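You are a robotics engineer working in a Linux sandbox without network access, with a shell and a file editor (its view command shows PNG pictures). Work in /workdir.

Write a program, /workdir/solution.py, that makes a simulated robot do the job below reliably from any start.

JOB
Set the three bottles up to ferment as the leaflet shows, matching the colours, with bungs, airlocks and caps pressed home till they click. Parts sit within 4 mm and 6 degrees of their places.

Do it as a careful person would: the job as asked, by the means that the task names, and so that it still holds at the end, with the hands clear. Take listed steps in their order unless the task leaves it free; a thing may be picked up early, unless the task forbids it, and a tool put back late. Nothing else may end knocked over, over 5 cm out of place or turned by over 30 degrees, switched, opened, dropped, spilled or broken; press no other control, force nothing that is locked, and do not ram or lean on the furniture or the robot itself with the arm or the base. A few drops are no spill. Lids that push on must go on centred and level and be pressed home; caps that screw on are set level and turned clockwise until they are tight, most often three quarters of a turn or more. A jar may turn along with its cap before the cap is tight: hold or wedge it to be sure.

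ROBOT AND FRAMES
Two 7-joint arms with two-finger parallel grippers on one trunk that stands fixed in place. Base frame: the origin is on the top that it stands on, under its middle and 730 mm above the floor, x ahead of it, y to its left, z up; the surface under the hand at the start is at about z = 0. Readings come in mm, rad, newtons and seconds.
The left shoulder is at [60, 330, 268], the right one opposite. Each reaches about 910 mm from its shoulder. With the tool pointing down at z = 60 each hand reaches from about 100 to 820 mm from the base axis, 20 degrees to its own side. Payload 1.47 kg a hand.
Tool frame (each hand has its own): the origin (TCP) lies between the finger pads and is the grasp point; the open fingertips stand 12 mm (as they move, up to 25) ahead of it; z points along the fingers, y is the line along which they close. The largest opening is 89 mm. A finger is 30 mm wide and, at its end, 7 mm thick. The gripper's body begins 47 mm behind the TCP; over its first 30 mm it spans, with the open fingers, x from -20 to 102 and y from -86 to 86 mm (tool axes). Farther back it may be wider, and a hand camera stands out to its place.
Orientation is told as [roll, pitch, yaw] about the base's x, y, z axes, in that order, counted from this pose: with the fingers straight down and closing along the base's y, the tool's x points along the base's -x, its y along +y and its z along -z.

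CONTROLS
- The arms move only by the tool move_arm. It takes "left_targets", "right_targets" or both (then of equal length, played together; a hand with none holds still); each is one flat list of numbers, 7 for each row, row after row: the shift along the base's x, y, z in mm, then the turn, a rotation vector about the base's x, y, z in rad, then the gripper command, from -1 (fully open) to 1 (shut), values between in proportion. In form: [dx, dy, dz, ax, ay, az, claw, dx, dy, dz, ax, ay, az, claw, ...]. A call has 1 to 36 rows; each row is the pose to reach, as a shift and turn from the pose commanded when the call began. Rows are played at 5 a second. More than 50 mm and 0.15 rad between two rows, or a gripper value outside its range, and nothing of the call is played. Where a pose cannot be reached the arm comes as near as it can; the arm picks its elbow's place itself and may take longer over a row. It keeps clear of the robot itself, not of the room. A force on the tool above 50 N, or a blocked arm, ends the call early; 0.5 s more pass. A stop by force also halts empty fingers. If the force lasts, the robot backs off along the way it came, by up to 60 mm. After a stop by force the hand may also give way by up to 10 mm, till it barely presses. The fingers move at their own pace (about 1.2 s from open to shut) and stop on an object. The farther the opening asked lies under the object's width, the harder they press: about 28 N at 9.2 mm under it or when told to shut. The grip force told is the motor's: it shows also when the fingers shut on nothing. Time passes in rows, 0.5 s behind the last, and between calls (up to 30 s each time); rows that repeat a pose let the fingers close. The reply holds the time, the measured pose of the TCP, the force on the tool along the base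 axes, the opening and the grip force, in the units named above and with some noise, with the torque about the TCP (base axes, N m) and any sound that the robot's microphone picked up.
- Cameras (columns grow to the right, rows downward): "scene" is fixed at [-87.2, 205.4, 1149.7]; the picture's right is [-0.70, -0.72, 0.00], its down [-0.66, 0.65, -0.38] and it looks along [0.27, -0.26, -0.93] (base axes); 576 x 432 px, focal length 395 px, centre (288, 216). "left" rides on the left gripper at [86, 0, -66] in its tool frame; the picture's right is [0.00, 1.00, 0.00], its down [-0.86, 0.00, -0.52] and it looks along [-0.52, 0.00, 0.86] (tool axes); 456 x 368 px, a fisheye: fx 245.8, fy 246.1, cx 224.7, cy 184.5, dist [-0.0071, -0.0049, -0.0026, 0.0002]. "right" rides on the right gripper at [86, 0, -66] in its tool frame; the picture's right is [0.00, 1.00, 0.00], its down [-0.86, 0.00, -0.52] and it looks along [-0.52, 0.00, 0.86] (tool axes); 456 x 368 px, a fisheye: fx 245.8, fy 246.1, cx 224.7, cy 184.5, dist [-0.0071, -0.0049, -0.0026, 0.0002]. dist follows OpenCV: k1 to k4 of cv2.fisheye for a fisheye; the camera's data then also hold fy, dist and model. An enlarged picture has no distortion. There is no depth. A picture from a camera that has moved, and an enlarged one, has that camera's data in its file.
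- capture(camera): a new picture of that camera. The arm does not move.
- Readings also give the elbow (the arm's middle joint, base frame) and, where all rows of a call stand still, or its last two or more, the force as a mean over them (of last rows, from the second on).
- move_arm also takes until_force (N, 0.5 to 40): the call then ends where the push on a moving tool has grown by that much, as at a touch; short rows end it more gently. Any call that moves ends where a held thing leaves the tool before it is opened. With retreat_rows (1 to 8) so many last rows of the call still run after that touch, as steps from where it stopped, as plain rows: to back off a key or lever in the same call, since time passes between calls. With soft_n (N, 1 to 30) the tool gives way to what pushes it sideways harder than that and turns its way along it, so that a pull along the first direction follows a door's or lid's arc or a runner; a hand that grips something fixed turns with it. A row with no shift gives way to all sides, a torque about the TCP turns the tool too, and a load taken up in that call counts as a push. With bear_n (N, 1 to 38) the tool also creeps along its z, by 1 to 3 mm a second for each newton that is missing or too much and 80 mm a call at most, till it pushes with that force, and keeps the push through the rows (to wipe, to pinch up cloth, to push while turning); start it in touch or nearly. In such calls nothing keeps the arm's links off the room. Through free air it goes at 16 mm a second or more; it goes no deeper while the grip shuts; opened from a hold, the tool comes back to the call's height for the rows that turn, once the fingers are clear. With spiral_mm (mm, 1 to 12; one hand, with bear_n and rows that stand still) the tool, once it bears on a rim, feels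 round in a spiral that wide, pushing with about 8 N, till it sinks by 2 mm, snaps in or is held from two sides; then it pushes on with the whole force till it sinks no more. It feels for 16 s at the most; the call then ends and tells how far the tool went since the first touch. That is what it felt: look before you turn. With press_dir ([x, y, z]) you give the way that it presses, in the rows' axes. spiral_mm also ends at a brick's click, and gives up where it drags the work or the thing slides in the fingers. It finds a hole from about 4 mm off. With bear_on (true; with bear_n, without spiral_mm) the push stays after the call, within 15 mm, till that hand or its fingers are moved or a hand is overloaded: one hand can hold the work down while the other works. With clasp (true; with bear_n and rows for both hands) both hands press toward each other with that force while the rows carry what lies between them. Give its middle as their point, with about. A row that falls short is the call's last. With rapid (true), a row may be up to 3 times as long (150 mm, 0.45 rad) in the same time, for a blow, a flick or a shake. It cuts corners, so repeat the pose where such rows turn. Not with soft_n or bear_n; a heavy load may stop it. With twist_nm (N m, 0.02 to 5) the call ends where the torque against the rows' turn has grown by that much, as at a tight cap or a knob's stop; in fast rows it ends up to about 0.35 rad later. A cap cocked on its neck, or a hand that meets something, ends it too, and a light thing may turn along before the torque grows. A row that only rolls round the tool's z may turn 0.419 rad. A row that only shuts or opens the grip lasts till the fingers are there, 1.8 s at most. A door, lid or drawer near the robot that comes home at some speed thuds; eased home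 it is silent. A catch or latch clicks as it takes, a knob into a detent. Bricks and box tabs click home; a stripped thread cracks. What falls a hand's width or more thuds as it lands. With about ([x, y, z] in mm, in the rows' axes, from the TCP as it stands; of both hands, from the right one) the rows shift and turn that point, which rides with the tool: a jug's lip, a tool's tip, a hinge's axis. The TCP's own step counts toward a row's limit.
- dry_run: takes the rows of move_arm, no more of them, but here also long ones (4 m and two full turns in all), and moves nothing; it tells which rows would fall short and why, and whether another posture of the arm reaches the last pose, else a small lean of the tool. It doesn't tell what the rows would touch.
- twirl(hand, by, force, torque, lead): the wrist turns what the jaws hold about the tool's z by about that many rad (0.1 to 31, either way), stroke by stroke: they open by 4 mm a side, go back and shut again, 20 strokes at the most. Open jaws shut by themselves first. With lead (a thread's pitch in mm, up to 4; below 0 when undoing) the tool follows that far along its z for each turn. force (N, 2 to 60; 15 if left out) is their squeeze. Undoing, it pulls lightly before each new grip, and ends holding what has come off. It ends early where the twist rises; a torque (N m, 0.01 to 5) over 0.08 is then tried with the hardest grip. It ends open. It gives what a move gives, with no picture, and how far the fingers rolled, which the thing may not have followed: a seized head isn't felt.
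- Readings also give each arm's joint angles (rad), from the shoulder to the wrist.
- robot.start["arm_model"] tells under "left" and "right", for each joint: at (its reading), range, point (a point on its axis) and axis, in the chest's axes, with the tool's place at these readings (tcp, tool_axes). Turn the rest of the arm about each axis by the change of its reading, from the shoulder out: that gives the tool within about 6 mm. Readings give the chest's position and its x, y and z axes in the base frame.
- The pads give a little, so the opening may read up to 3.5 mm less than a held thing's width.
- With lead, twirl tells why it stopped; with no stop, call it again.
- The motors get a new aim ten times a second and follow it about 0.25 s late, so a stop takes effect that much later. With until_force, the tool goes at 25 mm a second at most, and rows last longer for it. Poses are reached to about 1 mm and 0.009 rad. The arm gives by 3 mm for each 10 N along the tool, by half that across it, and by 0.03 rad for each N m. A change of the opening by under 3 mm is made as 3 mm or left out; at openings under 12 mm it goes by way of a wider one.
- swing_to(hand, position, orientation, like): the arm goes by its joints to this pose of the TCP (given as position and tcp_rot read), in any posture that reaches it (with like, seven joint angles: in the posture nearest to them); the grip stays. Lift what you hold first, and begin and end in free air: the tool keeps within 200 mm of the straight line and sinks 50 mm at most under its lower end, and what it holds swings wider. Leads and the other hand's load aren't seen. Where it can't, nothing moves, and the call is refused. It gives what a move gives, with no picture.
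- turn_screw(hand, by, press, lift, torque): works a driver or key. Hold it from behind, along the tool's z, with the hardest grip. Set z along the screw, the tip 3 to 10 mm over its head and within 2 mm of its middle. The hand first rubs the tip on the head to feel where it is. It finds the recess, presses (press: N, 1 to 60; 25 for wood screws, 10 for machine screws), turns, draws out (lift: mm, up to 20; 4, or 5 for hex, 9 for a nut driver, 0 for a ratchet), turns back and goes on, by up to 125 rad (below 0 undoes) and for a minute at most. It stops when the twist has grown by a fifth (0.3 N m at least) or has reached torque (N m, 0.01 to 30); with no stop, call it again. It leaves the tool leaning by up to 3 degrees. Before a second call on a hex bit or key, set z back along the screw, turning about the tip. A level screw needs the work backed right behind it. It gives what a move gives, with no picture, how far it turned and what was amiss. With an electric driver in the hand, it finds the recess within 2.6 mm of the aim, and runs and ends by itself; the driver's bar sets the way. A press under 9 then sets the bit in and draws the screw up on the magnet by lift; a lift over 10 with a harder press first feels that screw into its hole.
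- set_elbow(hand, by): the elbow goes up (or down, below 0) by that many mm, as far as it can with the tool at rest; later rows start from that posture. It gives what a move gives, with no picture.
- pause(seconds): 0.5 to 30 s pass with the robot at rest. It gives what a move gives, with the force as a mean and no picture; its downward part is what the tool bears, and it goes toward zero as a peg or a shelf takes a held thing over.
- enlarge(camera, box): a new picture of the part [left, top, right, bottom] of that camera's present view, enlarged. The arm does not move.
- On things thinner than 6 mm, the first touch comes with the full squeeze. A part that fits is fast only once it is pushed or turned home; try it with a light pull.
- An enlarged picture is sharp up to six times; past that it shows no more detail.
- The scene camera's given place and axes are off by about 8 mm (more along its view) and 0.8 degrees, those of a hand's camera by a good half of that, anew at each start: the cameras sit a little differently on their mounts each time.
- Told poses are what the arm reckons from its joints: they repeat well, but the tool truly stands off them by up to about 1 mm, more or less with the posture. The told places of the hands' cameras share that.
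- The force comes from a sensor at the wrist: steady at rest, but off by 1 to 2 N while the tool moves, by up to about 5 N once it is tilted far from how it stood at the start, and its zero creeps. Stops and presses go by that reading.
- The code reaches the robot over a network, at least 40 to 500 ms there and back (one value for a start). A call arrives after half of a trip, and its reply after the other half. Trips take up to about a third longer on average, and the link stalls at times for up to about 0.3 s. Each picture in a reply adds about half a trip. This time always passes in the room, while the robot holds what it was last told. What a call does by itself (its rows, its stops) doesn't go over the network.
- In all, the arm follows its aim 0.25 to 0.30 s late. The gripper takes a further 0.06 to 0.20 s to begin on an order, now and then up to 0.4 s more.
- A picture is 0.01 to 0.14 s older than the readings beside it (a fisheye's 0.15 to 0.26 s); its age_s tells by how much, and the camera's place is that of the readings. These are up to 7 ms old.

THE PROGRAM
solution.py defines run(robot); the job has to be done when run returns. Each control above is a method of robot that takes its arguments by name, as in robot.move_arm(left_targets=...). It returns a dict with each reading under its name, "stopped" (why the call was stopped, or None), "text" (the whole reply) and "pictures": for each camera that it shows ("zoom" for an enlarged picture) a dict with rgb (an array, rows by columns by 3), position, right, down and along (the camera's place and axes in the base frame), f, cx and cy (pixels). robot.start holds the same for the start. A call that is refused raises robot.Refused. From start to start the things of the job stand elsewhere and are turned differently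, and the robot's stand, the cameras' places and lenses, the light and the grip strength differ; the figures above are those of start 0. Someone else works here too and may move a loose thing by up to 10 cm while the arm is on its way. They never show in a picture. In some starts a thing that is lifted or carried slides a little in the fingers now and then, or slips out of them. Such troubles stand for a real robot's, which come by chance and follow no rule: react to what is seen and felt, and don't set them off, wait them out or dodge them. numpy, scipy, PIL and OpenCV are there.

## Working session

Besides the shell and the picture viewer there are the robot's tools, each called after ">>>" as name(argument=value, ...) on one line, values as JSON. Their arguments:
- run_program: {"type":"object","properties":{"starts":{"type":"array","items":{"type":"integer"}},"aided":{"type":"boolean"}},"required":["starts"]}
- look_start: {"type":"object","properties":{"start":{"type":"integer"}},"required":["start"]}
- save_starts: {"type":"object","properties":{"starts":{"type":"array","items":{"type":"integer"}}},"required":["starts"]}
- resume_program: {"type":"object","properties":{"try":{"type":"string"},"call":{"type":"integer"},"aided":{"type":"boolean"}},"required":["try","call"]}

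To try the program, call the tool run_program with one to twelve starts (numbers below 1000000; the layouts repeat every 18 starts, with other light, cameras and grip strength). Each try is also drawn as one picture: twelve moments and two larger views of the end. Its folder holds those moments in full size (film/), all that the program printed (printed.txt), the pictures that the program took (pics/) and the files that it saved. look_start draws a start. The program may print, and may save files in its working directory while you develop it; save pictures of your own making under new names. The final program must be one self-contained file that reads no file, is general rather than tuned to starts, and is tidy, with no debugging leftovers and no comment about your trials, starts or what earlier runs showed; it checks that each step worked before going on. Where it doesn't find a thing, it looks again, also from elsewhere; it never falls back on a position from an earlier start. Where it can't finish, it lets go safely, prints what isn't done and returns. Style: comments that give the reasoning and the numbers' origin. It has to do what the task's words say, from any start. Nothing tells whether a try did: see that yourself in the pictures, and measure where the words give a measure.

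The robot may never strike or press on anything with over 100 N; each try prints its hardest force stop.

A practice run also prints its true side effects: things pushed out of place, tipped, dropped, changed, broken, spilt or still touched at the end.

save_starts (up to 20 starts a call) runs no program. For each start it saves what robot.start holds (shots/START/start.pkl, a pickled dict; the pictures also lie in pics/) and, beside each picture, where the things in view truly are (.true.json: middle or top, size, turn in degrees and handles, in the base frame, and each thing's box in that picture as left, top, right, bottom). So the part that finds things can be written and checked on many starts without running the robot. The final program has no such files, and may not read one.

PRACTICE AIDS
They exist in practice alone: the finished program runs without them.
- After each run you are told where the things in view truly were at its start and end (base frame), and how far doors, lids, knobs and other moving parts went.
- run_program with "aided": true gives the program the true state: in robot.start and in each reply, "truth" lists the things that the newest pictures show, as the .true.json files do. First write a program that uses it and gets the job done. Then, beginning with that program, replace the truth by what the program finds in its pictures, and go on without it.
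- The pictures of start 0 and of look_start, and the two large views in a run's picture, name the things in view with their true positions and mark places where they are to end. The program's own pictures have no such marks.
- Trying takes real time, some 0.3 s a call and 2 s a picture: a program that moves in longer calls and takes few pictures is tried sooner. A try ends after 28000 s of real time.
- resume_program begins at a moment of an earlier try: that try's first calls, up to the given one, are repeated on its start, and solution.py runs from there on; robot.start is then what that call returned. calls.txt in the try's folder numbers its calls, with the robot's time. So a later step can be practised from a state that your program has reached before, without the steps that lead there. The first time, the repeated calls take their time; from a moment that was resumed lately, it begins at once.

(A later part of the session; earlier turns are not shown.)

```bash
cd /workdir && cat src/a_base.py src/b_things.py
```

```text
"""Set three bottles up to ferment, in the leaflet's order.

The hand cameras survey the top and are calibrated on the tray's rings. Every part is a
solid of revolution, so it is found by its colour in several views and then measured by
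fitting its outline. Each part is picked with a grasp that a clearance model allows,
measured again in the fingers together with its seat, lowered till it touches, and, if it
is a push fit, pressed with the fingertips till it clicks.

Lengths are in mm, forces in N, angles in rad unless degrees are named. Sizes of things
were measured in enlarged pictures; sizes of the hand come from its description and from
pictures that one hand took of the other.
"""
from dataclasses import dataclass, field, replace

import cv2
import numpy as np
from scipy.spatial.transform import Rotation

UP = np.array([0.0, 0.0, 1.0])
DEGREE = np.pi / 180


class Mishap(Exception):
    """A step did not work; the top has to be looked at again before going on."""


# ---------------------------------------------------------------------------- geometry

def unit(v):
    return v / np.maximum(np.linalg.norm(v, axis=-1, keepdims=True), 1e-9)


def wrap(angle):
    return (angle + np.pi) % (2 * np.pi) - np.pi


def turn(vector):
    """The rotation matrix of a rotation vector."""
    return Rotation.from_rotvec(vector).as_matrix()


def turn_between(a, b):
    """The rotation vector that takes the axes a to the axes b."""
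    return Rotation.from_matrix(b @ np.swapaxes(a, -1, -2)).as_rotvec()


def angle_between(a, b):
    return np.arccos(np.clip(np.sum(a * b, axis=-1), -1, 1))


def level(heading):
    """The level unit vector with this heading."""
    return np.stack([np.cos(heading), np.sin(heading), np.zeros_like(heading)], -1)


def heading_of(v):
    return np.arctan2(v[..., 1], v[..., 0])


def axes_round(axis):
    """Some right-handed axes, as columns, whose z is the given axis."""
    x = unit(np.cross(axis, UP if abs(axis[2]) < 0.9 else [0.0, 1.0, 0.0]))
    return np.column_stack([x, np.cross(axis, x), axis])


def tool_axes(heading, tilt):
    """Tool axes, as columns, with the fingers closing along a level line.

    The camera sits on the side that heading names. With tilt 0 the fingers point down;
    above 0 they lean toward that side, which lifts the camera.
    """
    heading, tilt = np.broadcast_arrays(np.asarray(heading, float), np.asarray(tilt, float))
    side, cos, sin = level(heading), np.cos(tilt)[..., None], np.sin(tilt)[..., None]
    x, z = side * cos + UP * sin, side * sin - UP * cos
    return np.stack([x, np.cross(z, x), z], -1)


def heading_and_tilt(axes):
    """The inverse of tool_axes."""
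    heading = heading_of(axes[..., 1]) + np.pi / 2
    return wrap(heading), np.arctan2(np.sum(axes[..., 2] * level(heading), -1), -axes[..., 2, 2])


def grid(*values):
    """All combinations of the values, one flat array for each."""
    return [a.ravel() for a in np.meshgrid(*values, indexing="ij")]


# ---------------------------------------------------------------------------- the things

class Shape:
    """A solid of revolution round z, given by its profile of (radius, height) corners."""

    def __init__(self, *corners):
        self.profile = np.array(corners, float)
        self.radius, self.length = self.profile.max(0)
        self.sides = np.roll(self.profile, -1, 0) - self.profile
        self.normals = unit(self.sides[:, ::-1] * [1, -1])
        # A raster of the section, four cells a mm and shrunk by one, tells what is inside.
        raster = np.zeros((int(self.length * 4) + 17, int(self.radius * 4) + 9), np.uint8)
        cv2.fillPoly(raster, [np.int32((self.profile + [0, 2]) * 64)], 1, shift=4)
        self.raster = cv2.erode(raster, np.ones((3, 3), np.uint8))

    def contains(self, points):
        rows, columns = self.raster.shape
        row = np.clip(np.round((points[..., 2] + 2) * 4), 0, rows - 1)
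        column = np.minimum(np.round(np.hypot(points[..., 0], points[..., 1]) * 4), columns - 1)
        return self.raster[row.astype(int), column.astype(int)] > 0

    def outline(self, eye, gap=1.5):
        """Points and normals of the outline that is seen from the eye, in the shape's frame."""
        out, bearing = np.hypot(*eye[:2]), heading_of(eye)
        found = []  # rows of radius, height, angle, radial normal, axial normal
        for i, (corner, side, normal) in enumerate(zip(self.profile, self.sides, self.normals)):
            if corner[0] > 0:  # a corner shows where just one of its two faces is in view
                angle = np.linspace(0, 2 * np.pi, int(6.3 * corner[0] / gap) + 4, endpoint=False)
                sight = np.column_stack([out * np.cos(angle - bearing), 0 * angle + eye[2]])
                before, after = (sight - corner) @ self.normals[i - 1], (sight - corner) @ normal
                shown = before * after < 0
                mixed = np.outer(abs(after), self.normals[i - 1]) + np.outer(abs(before), normal)
                found.append(np.column_stack([np.tile(corner, (len(angle), 1)), angle,
                                              unit(mixed)])[shown])
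            if abs(normal[0]) > 1e-6 and corner[0] + side[0] / 2 > 0:  # a flank turns away
                cos = (corner[0] - normal[1] * (eye[2] - corner[1]) / normal[0]) / (out + 1e-6)
                if abs(cos) < 1:
                    seen_length = np.linalg.norm(side) * out / np.hypot(out, eye[2] - corner[1])
                    count = int(seen_length / gap) + 1
                    share, sign = grid((np.arange(count) + 0.5) / count, [-1, 1])
                    found.append(np.column_stack([corner + np.outer(share, side),
                                                  bearing + sign * np.arccos(cos),
                                                  np.tile(normal, (2 * count, 1))]))
        radius, height, angle, radial, axial = np.vstack(found).T
        points = level(angle) * radius[:, None] + np.outer(height, UP)
        normals = level(angle) * radial[:, None] + np.outer(axial, UP)
        size = np.hypot(2 * self.radius, self.length)
        rays = points[:, None] + unit(eye - points)[:, None] * np.arange(-size, size, 2)[:, None]
        free = ~self.contains(rays).any(1)
        return points[free], normals[free]


def turned(*corners):
    """A solid shape from its outer corners, bottom first."""
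    return Shape((0, corners[0][1]), *corners, (0, corners[-1][1]))


@dataclass(eq=False)
class Kind:
    name: str
    family: str
    shape: Shape
    cue: str        # its colour
    rim: str        # what marks its outline: its colour, "white" or "glass" (any edge)
    drums: tuple    # (radius, from, to) of cylinders that enclose it
    showy: tuple    # the stretch of its axis that has the colour
    handle: tuple   # (radius, from, to) of the cylinder that the pads may grip


def bottle_kind(wine, neck):
    return Kind(f"{wine} bottle", "bottle",
                turned((31, 0), (31, 95), (26.7, 111), (neck, 128), (neck, 150)), wine, "glass",
                ((31, 0, 113), (26, 113, 128), (neck, 128, 150)), (5, 100), (neck, 129, 150))


def bung_kind(colour, head):
    return Kind(f"{colour} bung", "bung",
                turned((head - 4.5, 0), (head - 3.2, 5), (head - 3.2, 14), (head, 14), (head, 30)),
                colour, colour, ((head - 3.2, 0, 14), (head, 14, 30)), (0, 30), (head, 14, 30))


def plain_kind(name, colour, radius, length):
    drum = (radius, 0, length)
    return Kind(name, name, turned((radius, 0), (radius, length)), colour, colour, (drum,),
                (0, length), drum)


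# The leaflet's colours, from the tray's left end to its right.
COLOURS = ("purple", "yellow", "green")
BOTTLES = [bottle_kind("plum", 19), bottle_kind("cider", 16.7), bottle_kind("gooseberry", 14.8)]
BUNGS = [bung_kind("purple", 19), bung_kind("yellow", 17), bung_kind("green", 15)]
AIRLOCK = Kind("airlock", "airlock",
               turned((2.6, 0), (4.3, 3), (4.3, 22), (12, 22), (16, 26), (16, 77)), "white", "white",
               ((4.3, 0, 22), (16, 22, 77)), (22, 77), (16, 27, 77))
FLOAT = plain_kind("float", "blue", 11, 47)
CAP = plain_kind("cap", "red", 19.3, 15)
THERMOMETER = Kind("thermometer", "thermometer",
                   turned((2.5, 0), (4.5, 3), (4.5, 121), (7, 121), (7, 143)), "white", "glass",
                   ((4.5, 0, 121), (7, 121, 143)), (30, 121), (7, 121, 143))
RINGS = [Kind(f"{colour} ring", "ring",
              Shape((32.1, 0), (37.9, 0), (37.9, 25), (35.1, 25), (32.1, 22)), colour, colour,
              ((37.9, 0, 25),), (0, 25), ()) for colour in COLOURS]

TRAY_TOP = 18.0
RING_PITCH = 105.0
SOCKET_TOP = 48.0
LEAFLET_LEAN = 20 * DEGREE


@dataclass(eq=False)
class Part:
    """A thing of some kind: the middle of its bottom end, and its axis toward the top end."""
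    kind: Kind
    origin: np.ndarray
    axis: np.ndarray = field(default_factory=UP.copy)

    def at(self, height):
        return self.origin + self.axis * height

    @property
    def middle(self):
        return self.at(self.kind.shape.length / 2)

    def moved(self, shift=(0, 0, 0), twist=(0, 0, 0)):
        """The same thing shifted, and turned round its middle."""
        axis = turn(twist) @ self.axis
        origin = self.middle + shift - axis * self.kind.shape.length / 2
        return replace(self, origin=origin, axis=axis)

    def into(self, position, axes):
        """The same thing as told in a tool's frame."""
        return replace(self, origin=(self.origin - position) @ axes, axis=self.axis @ axes)

    def out_of(self, position, axes):
        """The inverse of into."""
        return replace(self, origin=position + axes @ self.origin, axis=axes @ self.axis)

    def balls(self, margin):
        """Balls round its drums, for a thing that is carried."""
        out = []
        for radius, low, high in self.kind.drums:
            inset = min(radius * 0.6, (high - low) / 2)
            out += balls_on_line(self.at(low + inset), self.at(high - inset), radius, margin)
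        return np.array(out)
```

```bash
cd /workdir && cat src/c_view.py
```

```text
# ---------------------------------------------------------------------------- pictures

# Hue, its spread (degrees) and the least saturation of each colour, once the picture has
# been divided by the grey of the bare top.
HUES = {"purple": (288, 22, 0.25), "yellow": (46, 9, 0.5), "green": (116, 24, 0.25),
        "red": (6, 8, 0.3), "blue": (209, 14, 0.25), "wood": (24, 8, 0.35),
        "plum": (338, 22, 0.15), "cider": (40, 7, 0.35), "gooseberry": (79, 14, 0.28)}
COARSE = 4  # pixels to a cell of a picture's map of what hides what


def ramp(value, low, high):
    return np.clip((value - low) / (high - low), 0, 1)


def sample(image, pixels):
    """An image's values at many places, interpolated."""
    flat = np.float32(pixels).reshape(-1, 2)
    padded = np.zeros((-(-len(flat) // 1024) * 1024 or 1024, 2), np.float32)
    padded[:len(flat)] = flat
    out = cv2.remap(image, padded.reshape(-1, 1024, 2), None, cv2.INTER_LINEAR,
                    borderMode=cv2.BORDER_REPLICATE)
    return out.reshape(len(padded), -1)[:len(flat)].reshape(pixels.shape[:-1] + image.shape[2:])


class View:
    """A picture of a hand's camera (a fisheye) or an enlarged part of one (a pinhole)."""

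    def __init__(self, picture, arm, robot_balls=None):
        self.rgb, self.arm, self.robot_balls = picture["rgb"], arm, robot_balls
        self.size = np.array(self.rgb.shape[1::-1])
        self.told_place = np.array(picture["position"], float)
        u, _, vt = np.linalg.svd(np.array([picture[k] for k in ("right", "down", "along")]).T)
        self.told_axes = u @ vt
        self.focal = np.array([picture["f"], picture.get("fy", picture["f"])])
        self.centre = np.array([picture["cx"], picture["cy"]]) - 0.5
        self.bend = [*picture["dist"][::-1], 1] if picture.get("model") == "fisheye" else None
        self.maps, self.depth = {}, None
        self.remount(arm.mount)

    def remount(self, mount):
        self.eye = self.told_place + self.told_axes @ mount[:3]
        self.axes = self.told_axes @ turn(mount[3:])

    def project(self, points):
        seen = (points - self.eye) @ self.axes
        if self.bend is None:
            return self.centre + self.focal * seen[..., :2] / np.maximum(seen[..., 2:], 1e-3)
        out = np.maximum(np.hypot(seen[..., :1], seen[..., 1:2]), 1e-9)
        angle = np.minimum(np.arctan2(out, seen[..., 2:]), 1.5)  # far outside the picture
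        return self.centre + self.focal * seen[..., :2] / out * angle * np.polyval(self.bend,
                                                                                   angle ** 2)

    def holds(self, pixels, border=0):
        return ((pixels >= border) & (pixels <= self.size - 1 - border)).all(-1)

    @property
    def image(self):
        """The picture with the bare top at 1, which takes out the light's level and cast."""
        if "image" not in self.maps:
            self.maps["image"] = cv2.GaussianBlur(np.float32(self.rgb / self.arm.grey), (0, 0), 0.8)
        return self.maps["image"]

    def cue(self, name):
        """How much each pixel looks like this, from 0 to 1."""
        if name not in self.maps:
            hue, saturation, value = cv2.split(cv2.cvtColor(self.image, cv2.COLOR_RGB2HSV))
            if name == "white":
                lightness = self.image.min(2) / self.top_light(saturation, value)
                self.maps[name] = ramp(lightness, 1.15, 1.45) * ramp(saturation, 0.36, 0.2)
            else:
                middle, spread, least = HUES[name]
                off = np.abs((hue - middle + 180) % 360 - 180)
                self.maps[name] = (ramp(off, 1.4 * spread, 0.8 * spread)
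                                   * ramp(saturation, 0.6 * least, 1.2 * least))
        return self.maps[name]

    def top_light(self, saturation, value):
        """The brightness of the bare top round each pixel; it varies by a third over the top."""
        saturation, value = saturation[::COARSE, ::COARSE], value[::COARSE, ::COARSE]
        blur = min(50 * self.focal[0] / self.eye[2] / COARSE, 40)  # 50 mm on the top
        light = 1.1
        for _ in range(3):
            bare = np.float32((saturation < 0.12) & (value > 0.55 * light) & (value < 1.25 * light))
            light = ((cv2.GaussianBlur(value * bare, (0, 0), blur) + 0.01)
                     / (cv2.GaussianBlur(bare, (0, 0), blur) + 0.01))
        return cv2.resize(light, tuple(self.size))

    def rays(self):
        """The direction of each cell of COARSE pixels."""
        cells = np.dstack(np.meshgrid(*[np.arange(0, n, COARSE) for n in self.size]))
        flat = (cells - self.centre) / self.focal
        out = np.maximum(np.linalg.norm(flat, axis=2, keepdims=True), 1e-9)
        angle = np.arctan(out) if self.bend is None else out / np.polyval(self.bend, out ** 2)
        return np.dstack([flat / out * np.sin(angle), np.cos(angle)]) @ self.axes.T

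    def screen(self, balls, boxes=()):
        """Note how far each ray gets before it meets the robot or one of these things."""
        rays = np.float32(self.rays())
        balls = np.vstack([self.robot_balls, *balls])
        offsets, radii = balls[:, :3] - self.eye, balls[:, 3] + np.minimum(balls[:, 4], 6)
        distances = np.linalg.norm(offsets, axis=1)
        self.depth = np.full(rays.shape[:2], 1e4, np.float32)
        for offset, radius, distance in zip(np.float32(offsets), radii, distances):
            if distance > radius + 18:  # nearer ones are the camera's own housing
                self.depth[(rays @ offset > np.sqrt(distance ** 2 - radius ** 2))
                           & (self.depth > distance)] = distance
        for box in boxes:
            start, way = (self.eye - box.centre) @ box.axes, rays @ box.axes + 1e-9
            sides = np.stack([(-start - box.half) / way, (-start + box.half) / way])
            near, far = sides.min(0).max(2), sides.max(0).min(2)
            self.depth = np.float32(np.where((near < far) & (near > 0),
                                             np.minimum(near, self.depth), self.depth))
        if self.bend is not None:  # the fisheye's corners are black
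            self.depth[rays @ self.axes[:, 2] < np.cos(58 * DEGREE)] = 0

    def shows(self, points, pixels, beyond=0):
        """Which points lie in the picture with nothing before them, nor so far beyond."""
        shown = self.holds(pixels, 4)
        if self.depth is not None:
            column, row = np.int32(pixels[shown] / COARSE + 0.5).T
            distance = np.linalg.norm(points[shown] - self.eye, axis=-1)
            shown[shown] = self.depth[row, column] > distance + beyond
        return shown

    def edges(self, points, normals, cue, reach):
        """Look for an edge within reach (mm) across each point of an outline.

        Gives the edge's pixel, the picture's direction across it divided by the pixels per
        mm, and a weight from 0 (no edge) to 1.
        """
        pixels = self.project(points)
        tangents = unit(np.cross(normals, points - self.eye))
        along = unit(self.project(points + 0.1 * tangents) - pixels)
        across = along[:, ::-1] * [1, -1]
        scale = np.sum((self.project(points + 0.1 * normals) - pixels) * across, 1) * 10
        across, scale = across * np.sign(scale)[:, None], np.maximum(np.abs(scale), 1e-3)
        half = int(np.ceil(reach * np.median(scale))) + 4
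        offsets = np.arange(-half, half + 1)
        line = pixels[:, None] + across[:, None] * offsets[:, None]
        colours = sum(sample(self.image, line + along[:, None] * a) for a in (-1.5, 0, 1.5)) / 3
        strength = np.linalg.norm(colours[:, 4:-2] - colours[:, 2:-4], axis=2)
        if cue == "white":
            light = colours.min(2)
            strength = np.maximum(light[:, 2:-4] - light[:, 4:-2], 0)
        elif cue == "glass":
            strength = strength * 2.5
        else:  # a change of colour counts only where the thing's own colour ends
            own = sample(self.cue(cue), line)
            strength = strength * np.maximum(own[:, :-6] - own[:, 6:], 0)
        offsets = offsets[3:-3]
        best = np.argmax(strength * np.exp(-(offsets / half) ** 2), 1).clip(1, len(offsets) - 2)
        left, peak, right = (strength[np.arange(len(points)), best + k] for k in (-1, 0, 1))
        fine = np.clip((left - right) / np.minimum(2 * (left - 2 * peak + right), -1e-9), -0.5, 0.5)
        return (pixels + across * (offsets[best] + fine)[:, None], across / scale[:, None],
                np.minimum(peak / 0.08, 1))


def top_grey(views):
    """The colour of the bare top: the median over the middle of the work place."""
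    x, y = grid(np.arange(150, 600, 10), np.arange(-350, 550, 10))
    colours = []
    for view in views:
        pixels = view.project(np.column_stack([x, y, 0 * x]))
        colours.append(sample(view.rgb, pixels[view.holds(pixels, 40)]))
    return np.median(np.vstack(colours), 0)


def adjust(misses, weights, state, spread, tolerance):
    """One robust Gauss-Newton step; the state is drawn to 0 with the given spreads."""
    miss = misses(state)
    slope = np.column_stack([(misses(state + 1e-3 * step) - miss) * 1e3
                             for step in np.diag(spread)])
    change = np.zeros(len(state))
    for _ in range(6):
        weight = weights / (1 + ((miss + slope @ change) / tolerance) ** 2) ** 2
        change = np.linalg.solve(slope.T @ (slope * weight[:, None]) + np.eye(len(state)),
                                 -slope.T @ (weight * miss) - state / spread)
    return state + change * spread


def sight_outline(part, view, reach, cue=None):
    """The part's outline in its own frame, and the edges that the view shows along it."""
    axes = axes_round(part.axis)
    gap = max(1.5, 1.5 * np.linalg.norm(view.eye - part.middle) / view.focal[0])
    points, normals = part.kind.shape.outline((view.eye - part.origin) @ axes, gap)
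    points, normals = part.origin + points @ axes.T, normals @ axes.T
    shown = view.shows(points, view.project(points))
    if shown.sum() < 5:
        return None
    return (points[shown], *view.edges(points[shown], normals[shown], cue or part.kind.rim, reach))


def fit(part, views, shift, twist=0.0, reaches=(4, 2, 1), cue=None, axes=np.eye(3)):
    """Move a part so that its outline lies on the edges in the views.

    shift (mm) and twist (rad) tell how far off it may be along and round the given axes.
    Gives the part, and the share of its outline that lies on an edge.
    """
    spread = np.concatenate([np.ones(3) * shift, np.ones(3) * twist]) + 1e-6
    state, middle = np.zeros(6), part.middle

    def misses(state):
        rotation, centre = turn(axes @ state[3:]), middle + axes @ state[:3]
        return np.concatenate([np.sum((view.project(centre + arms @ rotation.T) - pixels) * across, 1)
                               for view, arms, pixels, across, _ in seen])

    for reach in reaches:
        now, seen = part.moved(axes @ state[:3], axes @ state[3:]), []
        for view in views:
            if sighting := sight_outline(now, view, reach, cue):
                seen.append((view, (sighting[0] - now.middle) @ turn(axes @ state[3:]), *sighting[1:]))
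        if not seen:
            return part, 0.0
        weights = np.concatenate([s[-1] for s in seen])
        # Half a pixel is as near as an edge can be told; the model's own error is 0.3 mm.
        pixel = np.linalg.norm(np.vstack([s[3] for s in seen]), axis=1)
        state = adjust(misses, weights, state, spread, np.maximum(0.3 + pixel / 2, reach / 3))
    support = np.mean(weights / (1 + (misses(state) / (0.6 + pixel / 2)) ** 4))
    return part.moved(axes @ state[:3], axes @ state[3:]), support


def calibrate(views, rings):
    """Fit the camera's mount and the rings' places to views from several sides and heights.

    Gives the mount, the rings, and the median distance of the edges from the outlines.
    """
    start = views[0].arm.mount

    def apply(state):
        for view in views:
            view.remount(start + state[:6])
        return state[6:].reshape(-1, 3)

    def misses(state):
        shifts = apply(state)
        return np.concatenate([np.sum((view.project(points + shifts[i]) - pixels) * across, 1)
                               for i, view, points, pixels, across, _ in seen])

    spread = np.array([5] * 3 + [DEGREE] * 3 + [8, 8, 0.01] * len(rings))
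    state = np.zeros(len(spread))
    for reach in (10, 8, 6, 4, 3, 2, 1, 1):
        seen = []
        for i, (ring, shift) in enumerate(zip(rings, apply(state))):
            for view in views:
                if sighting := sight_outline(ring.moved(shift), view, reach):
                    seen.append((i, view, sighting[0] - shift, *sighting[1:]))
        weights = np.concatenate([s[-1] for s in seen])
        state = adjust(misses, weights, state, spread, max(0.25, reach / 4))
    miss = np.median(np.abs(misses(state))[weights > 0.5])
    return start + state[:6], [ring.moved(s) for ring, s in zip(rings, apply(state))], miss
```

```bash
cd /workdir && cat src/d_arm.py src/e_world.py
```

```text
# ---------------------------------------------------------------------------- the arms

FULL_OPENING = 89.0
REST_AXES = np.diag([-1.0, 1.0, -1.0])  # the tool's axes at roll = pitch = yaw = 0


def fingertip(opening):
    """How far the tips stand ahead of the TCP: 12 when open, more as the 55 mm links swing."""
    return np.sqrt(55 ** 2 - (opening / 2 - 9) ** 2) - 30


def balls_in_box(low, high, radius, margin):
    """Balls (x, y, z, radius, margin) that fill the skin of a box."""
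    spans = [np.linspace(a + radius, b - radius, int(np.ceil((b - a) / radius / 1.6 - 0.25)))
             if b - a > 2 * radius else np.array([(a + b) / 2]) for a, b in zip(low, high)]
    centres = np.column_stack(grid(*spans))
    skin = ((centres == centres.min(0)) | (centres == centres.max(0))).any(1)
    return [(*centre, radius, margin) for centre in centres[skin]]


def balls_on_line(start, end, radius, margin):
    count = int(np.linalg.norm(np.subtract(end, start)) / radius) + 2
    return [(*centre, radius, margin) for centre in np.linspace(start, end, count)]


# The margin that each ball wants round it grows with the distance from the fingertips,
# as does the error of its place. Housing, plug, camera and wrist, in the tool frame:
HAND_BODY = np.array(
    balls_in_box((-21, -50, -110), (30, 50, -47), 13, 7)
    + balls_in_box((-34, -46, -150), (36, 46, -100), 17, 8)
    + balls_in_box((-56, -17, -116), (-30, 17, -79), 10, 7)
    + balls_on_line((0, 0, -160), (0, 0, -255), 43, 10))
HAND_CAMERA = np.array(
    balls_in_box((76, -15, -89), (106, 15, -55), 10, 6)
    + balls_on_line((40, 0, -112), (85, 0, -85), 11, 6))


def finger_balls(opening):
    """Both fingers: a plate 30 wide and 7 thick, a boss behind it, and the links."""
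    y, z = opening / 2, fingertip(opening)
    one = np.array(
        balls_in_box((-15, y, z - 37), (15, y + 7, z), 3.5, 1)
        + balls_on_line((0, y + 7, z - 16), (0, y + 9, z - 40), 7, 1.5)
        + balls_on_line((0, y + 16, z - 42), (0, y + 38, z - 74), 11, 4))
    return np.vstack([one, one * [1, -1, 1, 1, 1]])


def hand_balls(opening):
    return np.vstack([finger_balls(opening), HAND_BODY, HAND_CAMERA])


def carried(balls, position, axes):
    """Balls of the tool frame at many poses: an array (pose, ball, 5)."""
    out = np.repeat(balls[None], len(position), 0)
    out[..., :3] = position[:, None] + balls[:, :3] @ np.swapaxes(axes, 1, 2)
    return out


class Chain:
    """The kinematics of one arm, from the model that the robot tells, for many postures."""

    def __init__(self, start, hand):
        model = start["arm_model"][hand]
        chest, axes = np.array(start["chest position"]), np.array(start["chest axes"])
        self.zero = np.array(model["at"])
        self.limits = np.array(model["range"])
        self.points = chest + np.array(model["point"]) @ axes
        self.directions = unit(np.array(model["axis"]) @ axes)
        self.tcp = chest + np.array(model["tcp"]) @ axes
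        self.axes = (np.array(model["tool_axes"]) @ axes).T
        self.shoulder = self.points[0]
        self.foot = self.shoulder * [1, 1, 0]

    def forward(self, q):
        """TCP, tool axes, and each joint's point and direction."""
        rotation, shift = np.tile(np.eye(3), (len(q), 1, 1)), np.zeros((len(q), 3))
        points, directions = [], []
        for point, direction, angle in zip(self.points, self.directions, (q - self.zero).T):
            points.append(rotation @ point + shift)
            directions.append(rotation @ direction)
            rotation = rotation @ turn(angle[:, None] * direction)
            shift = points[-1] - rotation @ point
        return (rotation @ self.tcp + shift, rotation @ self.axes,
                np.stack(points, 1), np.stack(directions, 1))

    def _improve(self, q, position, axes, free, spin):
        """One damped least-squares step; 300 mm of shift count as much as 1 rad."""
        tcp, now, points, directions = self.forward(q)
        rolls, z = directions, now[:, None, :, 2]
        if spin:
            miss = turn_between(now, axes)
        else:
            miss = np.cross(now[..., 2], axes[..., 2])
            rolls = directions - z * np.sum(directions * z, -1, keepdims=True)
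        miss = np.hstack([(position - tcp) / 300, miss])
        slope = np.concatenate([np.cross(directions, tcp[:, None] - points) / 300, rolls], 2)
        slope = slope * np.array(free)[:, None]
        gram = np.swapaxes(slope, 1, 2) @ slope + 3e-4 * np.eye(6)
        step = (slope @ np.linalg.solve(gram, miss[..., None]))[..., 0]
        step /= np.maximum(1, np.abs(step).max(1, keepdims=True) / 0.4)
        return q + step, np.linalg.norm(miss, axis=1) < 0.005

    def solve(self, position, axes):
        """The postures with the elbow straight up (third joint at 0), and which are valid."""
        wrist = position - 250 * axes[..., 2] - self.shoulder
        q = np.tile([0.0, 0.0, 0.0, 2.0, 0.0, 1.1, 0.0], (len(position), 1))
        q[:, 0] = heading_of(wrist) * np.sign(self.directions[0, 2])
        for _ in range(18):
            q, reached = self._improve(q, position, axes, [1, 1, 0, 1, 1, 1, 0], False)
        _, now, _, directions = self.forward(q)
        q[:, 6] = np.sum(turn_between(now, axes) * directions[:, 6], 1)
        q[:, 4] = wrap(q[:, 4])
        return q, reached & self.allows(q)

    def follow(self, q, position, axes):
        """The postures after a short straight move: the arm changes its joints least."""
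        for _ in range(5):
            q, reached = self._improve(q, position, axes, [1] * 7, True)
        return q, reached & self.allows(q)

    def allows(self, q):
        """Clear of the joints' limits, and of full stretch, which the elbow has at 0.35 rad."""
        inside = (q > self.limits[:, 0] + 0.1) & (q < self.limits[:, 1] - 0.1)
        return inside.all(1) & (q[:, 3] > 0.7)

    def link_balls(self, q):
        """Upper arm, forearm and wrist: an array (posture, ball, 5).

        The links are about 46 mm in radius, and step aside at the shoulder, the elbow and
        the wrist, along those joints' axes.
        """
        _, _, points, directions = self.forward(q)
        mirror = np.sign(self.directions[0, 2])
        shoulder, top, elbow, wrist, flange = (points[:, i] for i in (0, 2, 3, 4, 6))
        upper, fore = directions[:, 2] * mirror, directions[:, 4] * mirror
        aside = [directions[:, i] * mirror * step for i, step in ((1, 85), (3, -80), (5, -68))]
        corners = [shoulder, shoulder + aside[0], shoulder + aside[0] + 110 * upper,
                   top - 130 * upper, top - 40 * upper, elbow, elbow + aside[1],
                   wrist - 280 * fore + aside[1], wrist - 260 * fore, wrist - 180 * fore,
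                   wrist - 110 * fore, wrist - 70 * fore + aside[2], wrist + aside[2], wrist,
                   flange]
        centres = [c for a, b in zip(corners, corners[1:]) for c in (a, (a + b) / 2)]
        return np.dstack([np.stack(centres, 1), np.tile([48.0, 12.0], (len(q), len(centres), 1))])


class Link:
    """The robot, with its last readings and the sounds heard since they were last cleared."""

    def __init__(self, robot):
        self.robot, self.readings, self.sounds = robot, dict(robot.start), []

    def call(self, control, **arguments):
        try:
            reply = getattr(self.robot, control)(**arguments)
        except self.robot.Refused as refusal:
            raise Mishap(f"{control} was refused: {refusal}") from None
        self.readings.update(reply)
        if reply.get("heard"):
            self.sounds.append(str(reply["heard"]))
        return reply


class Arm:
    """One arm with its hand and camera.

    Rows count from the commanded pose, round which the measured one plays by 0.6 mm, so
    the commanded pose is kept here.
    """

    def __init__(self, link, name):
        self.link, self.name = link, name
        self.chain = Chain(link.robot.start, name)
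        self.position, self.axes = self.measured()
        self.asked_opening = FULL_OPENING
        self.mount = np.zeros(6)  # the camera's error: shift and turn in its own axes
        self.grey = None          # the colour of the bare top in this camera
        self.load = None          # the part in the fingers, in the tool frame

    def reading(self, key):
        return np.array(self.link.readings[f"{self.name}_{key}"], float)

    @property
    def posture(self):
        return self.reading("joint angles")

    @property
    def opening(self):
        return float(self.reading("width"))

    def measured(self):
        rotation = Rotation.from_euler("xyz", self.reading("tcp_rot")).as_matrix()
        return self.reading("position"), rotation @ REST_AXES

    def rows(self, position, axes, step, hold):
        shift, twist = position - self.position, turn_between(self.axes, axes)
        count = int(max(np.linalg.norm(shift) / step, np.linalg.norm(twist) / 0.13)) + 1
        claw = float(np.clip(1 - 2 * self.asked_opening / FULL_OPENING, -1, 1))
        shares = [(i + 1) / count for i in range(count)] + [1] * hold
        return [float(v) for share in shares for v in (*shift * share, *twist * share, claw)]

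    def move(self, position, axes=None, step=40, hold=0, until_force=None):
        """Go straight to a pose. Tells whether the way was cut short."""
        axes = self.axes if axes is None else axes
        step = max(step, np.linalg.norm(position - self.position) / 32)  # 36 rows at most
        arguments = {f"{self.name}_targets": self.rows(position, axes, step, hold)}
        if until_force:
            arguments["until_force"] = until_force
        reply = self.link.call("move_arm", **arguments)
        self.position, self.axes = self.measured() if reply["stopped"] else (position, axes)
        return bool(reply["stopped"])

    def set_opening(self, opening):
        self.asked_opening = opening
        self.move(self.position)

    def swing(self, q):
        """Go to a posture by the joints, which leaves no doubt about elbow and wrist."""
        position, axes = (a[0] for a in self.chain.forward(q[None])[:2])
        angles = Rotation.from_matrix(axes @ REST_AXES).as_euler("xyz")
        reply = self.link.call("swing_to", hand=self.name, position=position.tolist(),
                               orientation=angles.tolist(), like=q.tolist())
        self.position, self.axes = self.measured() if reply["stopped"] else (position, axes)
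        return bool(reply["stopped"])

    def balls(self):
        """The whole arm as it stands, without its load."""
        position, axes = self.measured()
        hand = carried(hand_balls(self.opening), position[None], axes[None])
        return np.vstack([hand[0], self.chain.link_balls(self.posture[None])[0]])


# ---------------------------------------------------------------------------- clearance

ROOMY = 30.0  # more clearance than this is of no further use


@dataclass
class Box:
    centre: np.ndarray
    half: tuple
    axes: np.ndarray = field(default_factory=lambda: np.eye(3))

    def distance(self, points):
        out = np.abs((points - self.centre) @ self.axes) - self.half
        return np.linalg.norm(np.maximum(out, 0), axis=-1) + np.minimum(out.max(-1), 0)


@dataclass
class Drum:
    """A cylinder, or with a bore a tube."""
    centre: np.ndarray
    axis: np.ndarray
    radius: float
    half: float
    bore: float = -np.inf

    def distance(self, points):
        offset = points - self.centre
        along = offset @ self.axis
        out = np.sqrt(np.maximum(np.sum(offset ** 2, -1) - along ** 2, 0))
        out, along = np.maximum(out - self.radius, self.bore - out), np.abs(along) - self.half
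        return (np.hypot(np.maximum(out, 0), np.maximum(along, 0))
                + np.minimum(np.maximum(out, along), 0))


@dataclass
class Ball:
    centre: np.ndarray
    radius: float

    def distance(self, points):
        return np.linalg.norm(points - self.centre, axis=-1) - self.radius


def column(place, radius, low, high, bore=-np.inf):
    return Drum(np.array([place[0], place[1], (low + high) / 2]), UP, radius, (high - low) / 2, bore)


def slab(top):
    """Everything under a height."""
    return Box(UP * (top - 500), (5000, 5000, 500))


def drums_of(parts):
    return [Drum(part.at((low + high) / 2), part.axis, radius, (high - low) / 2)
            for part in parts for radius, low, high in part.kind.drums]


def clearance(balls, obstacles):
    """For each pose of an array (pose, ball, 5), the least room beyond the wanted margins."""
    centres, need = balls[..., :3], balls[..., 3] + balls[..., 4]
    room = np.full(len(balls), ROOMY)
    middle = centres.mean(1)
    extent = (np.linalg.norm(centres - middle[:, None], axis=2) + need).max(1)
    for obstacle in obstacles:
        near = obstacle.distance(middle) - extent < room
        if near.any():
            room[near] = np.minimum(room[near],
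                                    (obstacle.distance(centres[near]) - need[near]).min(1))
    return room


def robot_obstacles(arm, other):
    """What of the robot is in an arm's way: the mast, the two feet and the other arm."""
    out = [Box(np.array([-30, 0, 75]), (75, 50, 75)), Box(np.array([-75, 0, 450]), (75, 40, 450))]
    for foot in (arm.chain.foot, other.chain.foot):
        out += [column(foot, 64, 0, 12), column(foot, 48, 0, 315)]
    coarse = carried(np.array([(0, 0, -30, 90, 0), (70, 0, -75, 45, 0), (0, 0, -130, 65, 0),
                               (0, 0, -210, 50, 0)]), other.position[None], other.axes[None])
    links = other.chain.link_balls(other.posture[None])
    return out + [Ball(ball[:3], ball[3] + 10) for ball in np.hstack([coarse, links])[0]]


def room_at(arm, q, balls, obstacles):
    """The clearance of the hand, given as balls, and of the links at some postures."""
    position, axes, _, _ = arm.chain.forward(q)
    links = arm.chain.link_balls(q)[:, 9:]  # from the elbow on: the rest rises from the foot
    return np.minimum(clearance(carried(balls, position, axes), obstacles),
                      clearance(links, obstacles))


def polar_of(chain, q):
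    """A posture as radius, bearing, height, heading against the bearing, and tilt."""
    position, axes = (a[0] for a in chain.forward(q[None])[:2])
    offset = position - chain.foot
    heading, tilt = heading_and_tilt(axes)
    bearing = heading_of(offset)
    return np.array([np.hypot(*offset[:2]), bearing, offset[2], wrap(heading - bearing), tilt])


def solve_polar(chain, rows):
    radius, bearing, height, heading, tilt = np.atleast_2d(rows).T
    position = chain.foot + level(bearing) * radius[:, None] + np.outer(height, UP)
    return chain.solve(position, tool_axes(bearing + heading, tilt))


def route(arm, goal, obstacles):
    """Postures that take the arm to the goal posture clear of the obstacles, or None.

    The way leads round the arm's own foot, and higher and nearer to it if it has to. The
    heading never passes 180 degrees against the bearing, where the last joint ends.
    """
    chain, start = arm.chain, arm.posture
    balls = hand_balls(max(arm.opening, arm.asked_opening))
    if arm.load:
        balls = np.vstack([balls, arm.load.balls(5)])
    upright = arm.load is not None and arm.load.kind.family == "bottle"
    ends = polar_of(chain, start), polar_of(chain, goal)
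    wanted = min(15, *(room_at(arm, np.array([start, goal]), balls, obstacles) - 4))
    ways = [[]]
    for height, farthest in ((0, 900), (330, 560), (400, 520), (470, 470), (540, 400)):
        for keep in (1,) if upright else (1, 0):
            raised = [np.array([np.clip(r, 240, farthest), bearing, max(z, height),
                                np.clip(heading, -2.6, 2.6), tilt * keep])
                      for r, bearing, z, heading, tilt in ends]
            ways += [raised[:1], raised[1:], raised]
    best, best_room = None, min(wanted, 0) - 3
    for way in ways:
        rows = []
        for a, b in zip([ends[0]] + way, way + [ends[1]]):
            # Short legs stay near the straight line, and keep a bottle in a tilted hand level.
            rolls = abs(b[3] - a[3]) * (upright and max(abs(a[4]), abs(b[4])) > 0.1)
            legs = int(max(abs(b[1] - a[1]) / 0.9, rolls / 0.8)) + 1
            rows += list(np.linspace(a, b, legs + 1)[1:])
        stops, valid = solve_polar(chain, rows)
        if not valid[:-1].all():
            continue
        stops[-1] = goal
        passed = np.vstack([np.linspace(a, b, int(np.abs(b - a).max() / 0.06) + 2)
                            for a, b in zip([start, *stops], stops)])
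        if upright and (chain.forward(passed)[1] @ arm.load.axis)[:, 2].min() < np.cos(20 * DEGREE):
            continue
        room = room_at(arm, passed, balls, obstacles).min()
        if room > best_room:
            best, best_room = stops, room
        if room >= wanted:
            break
    return best
```

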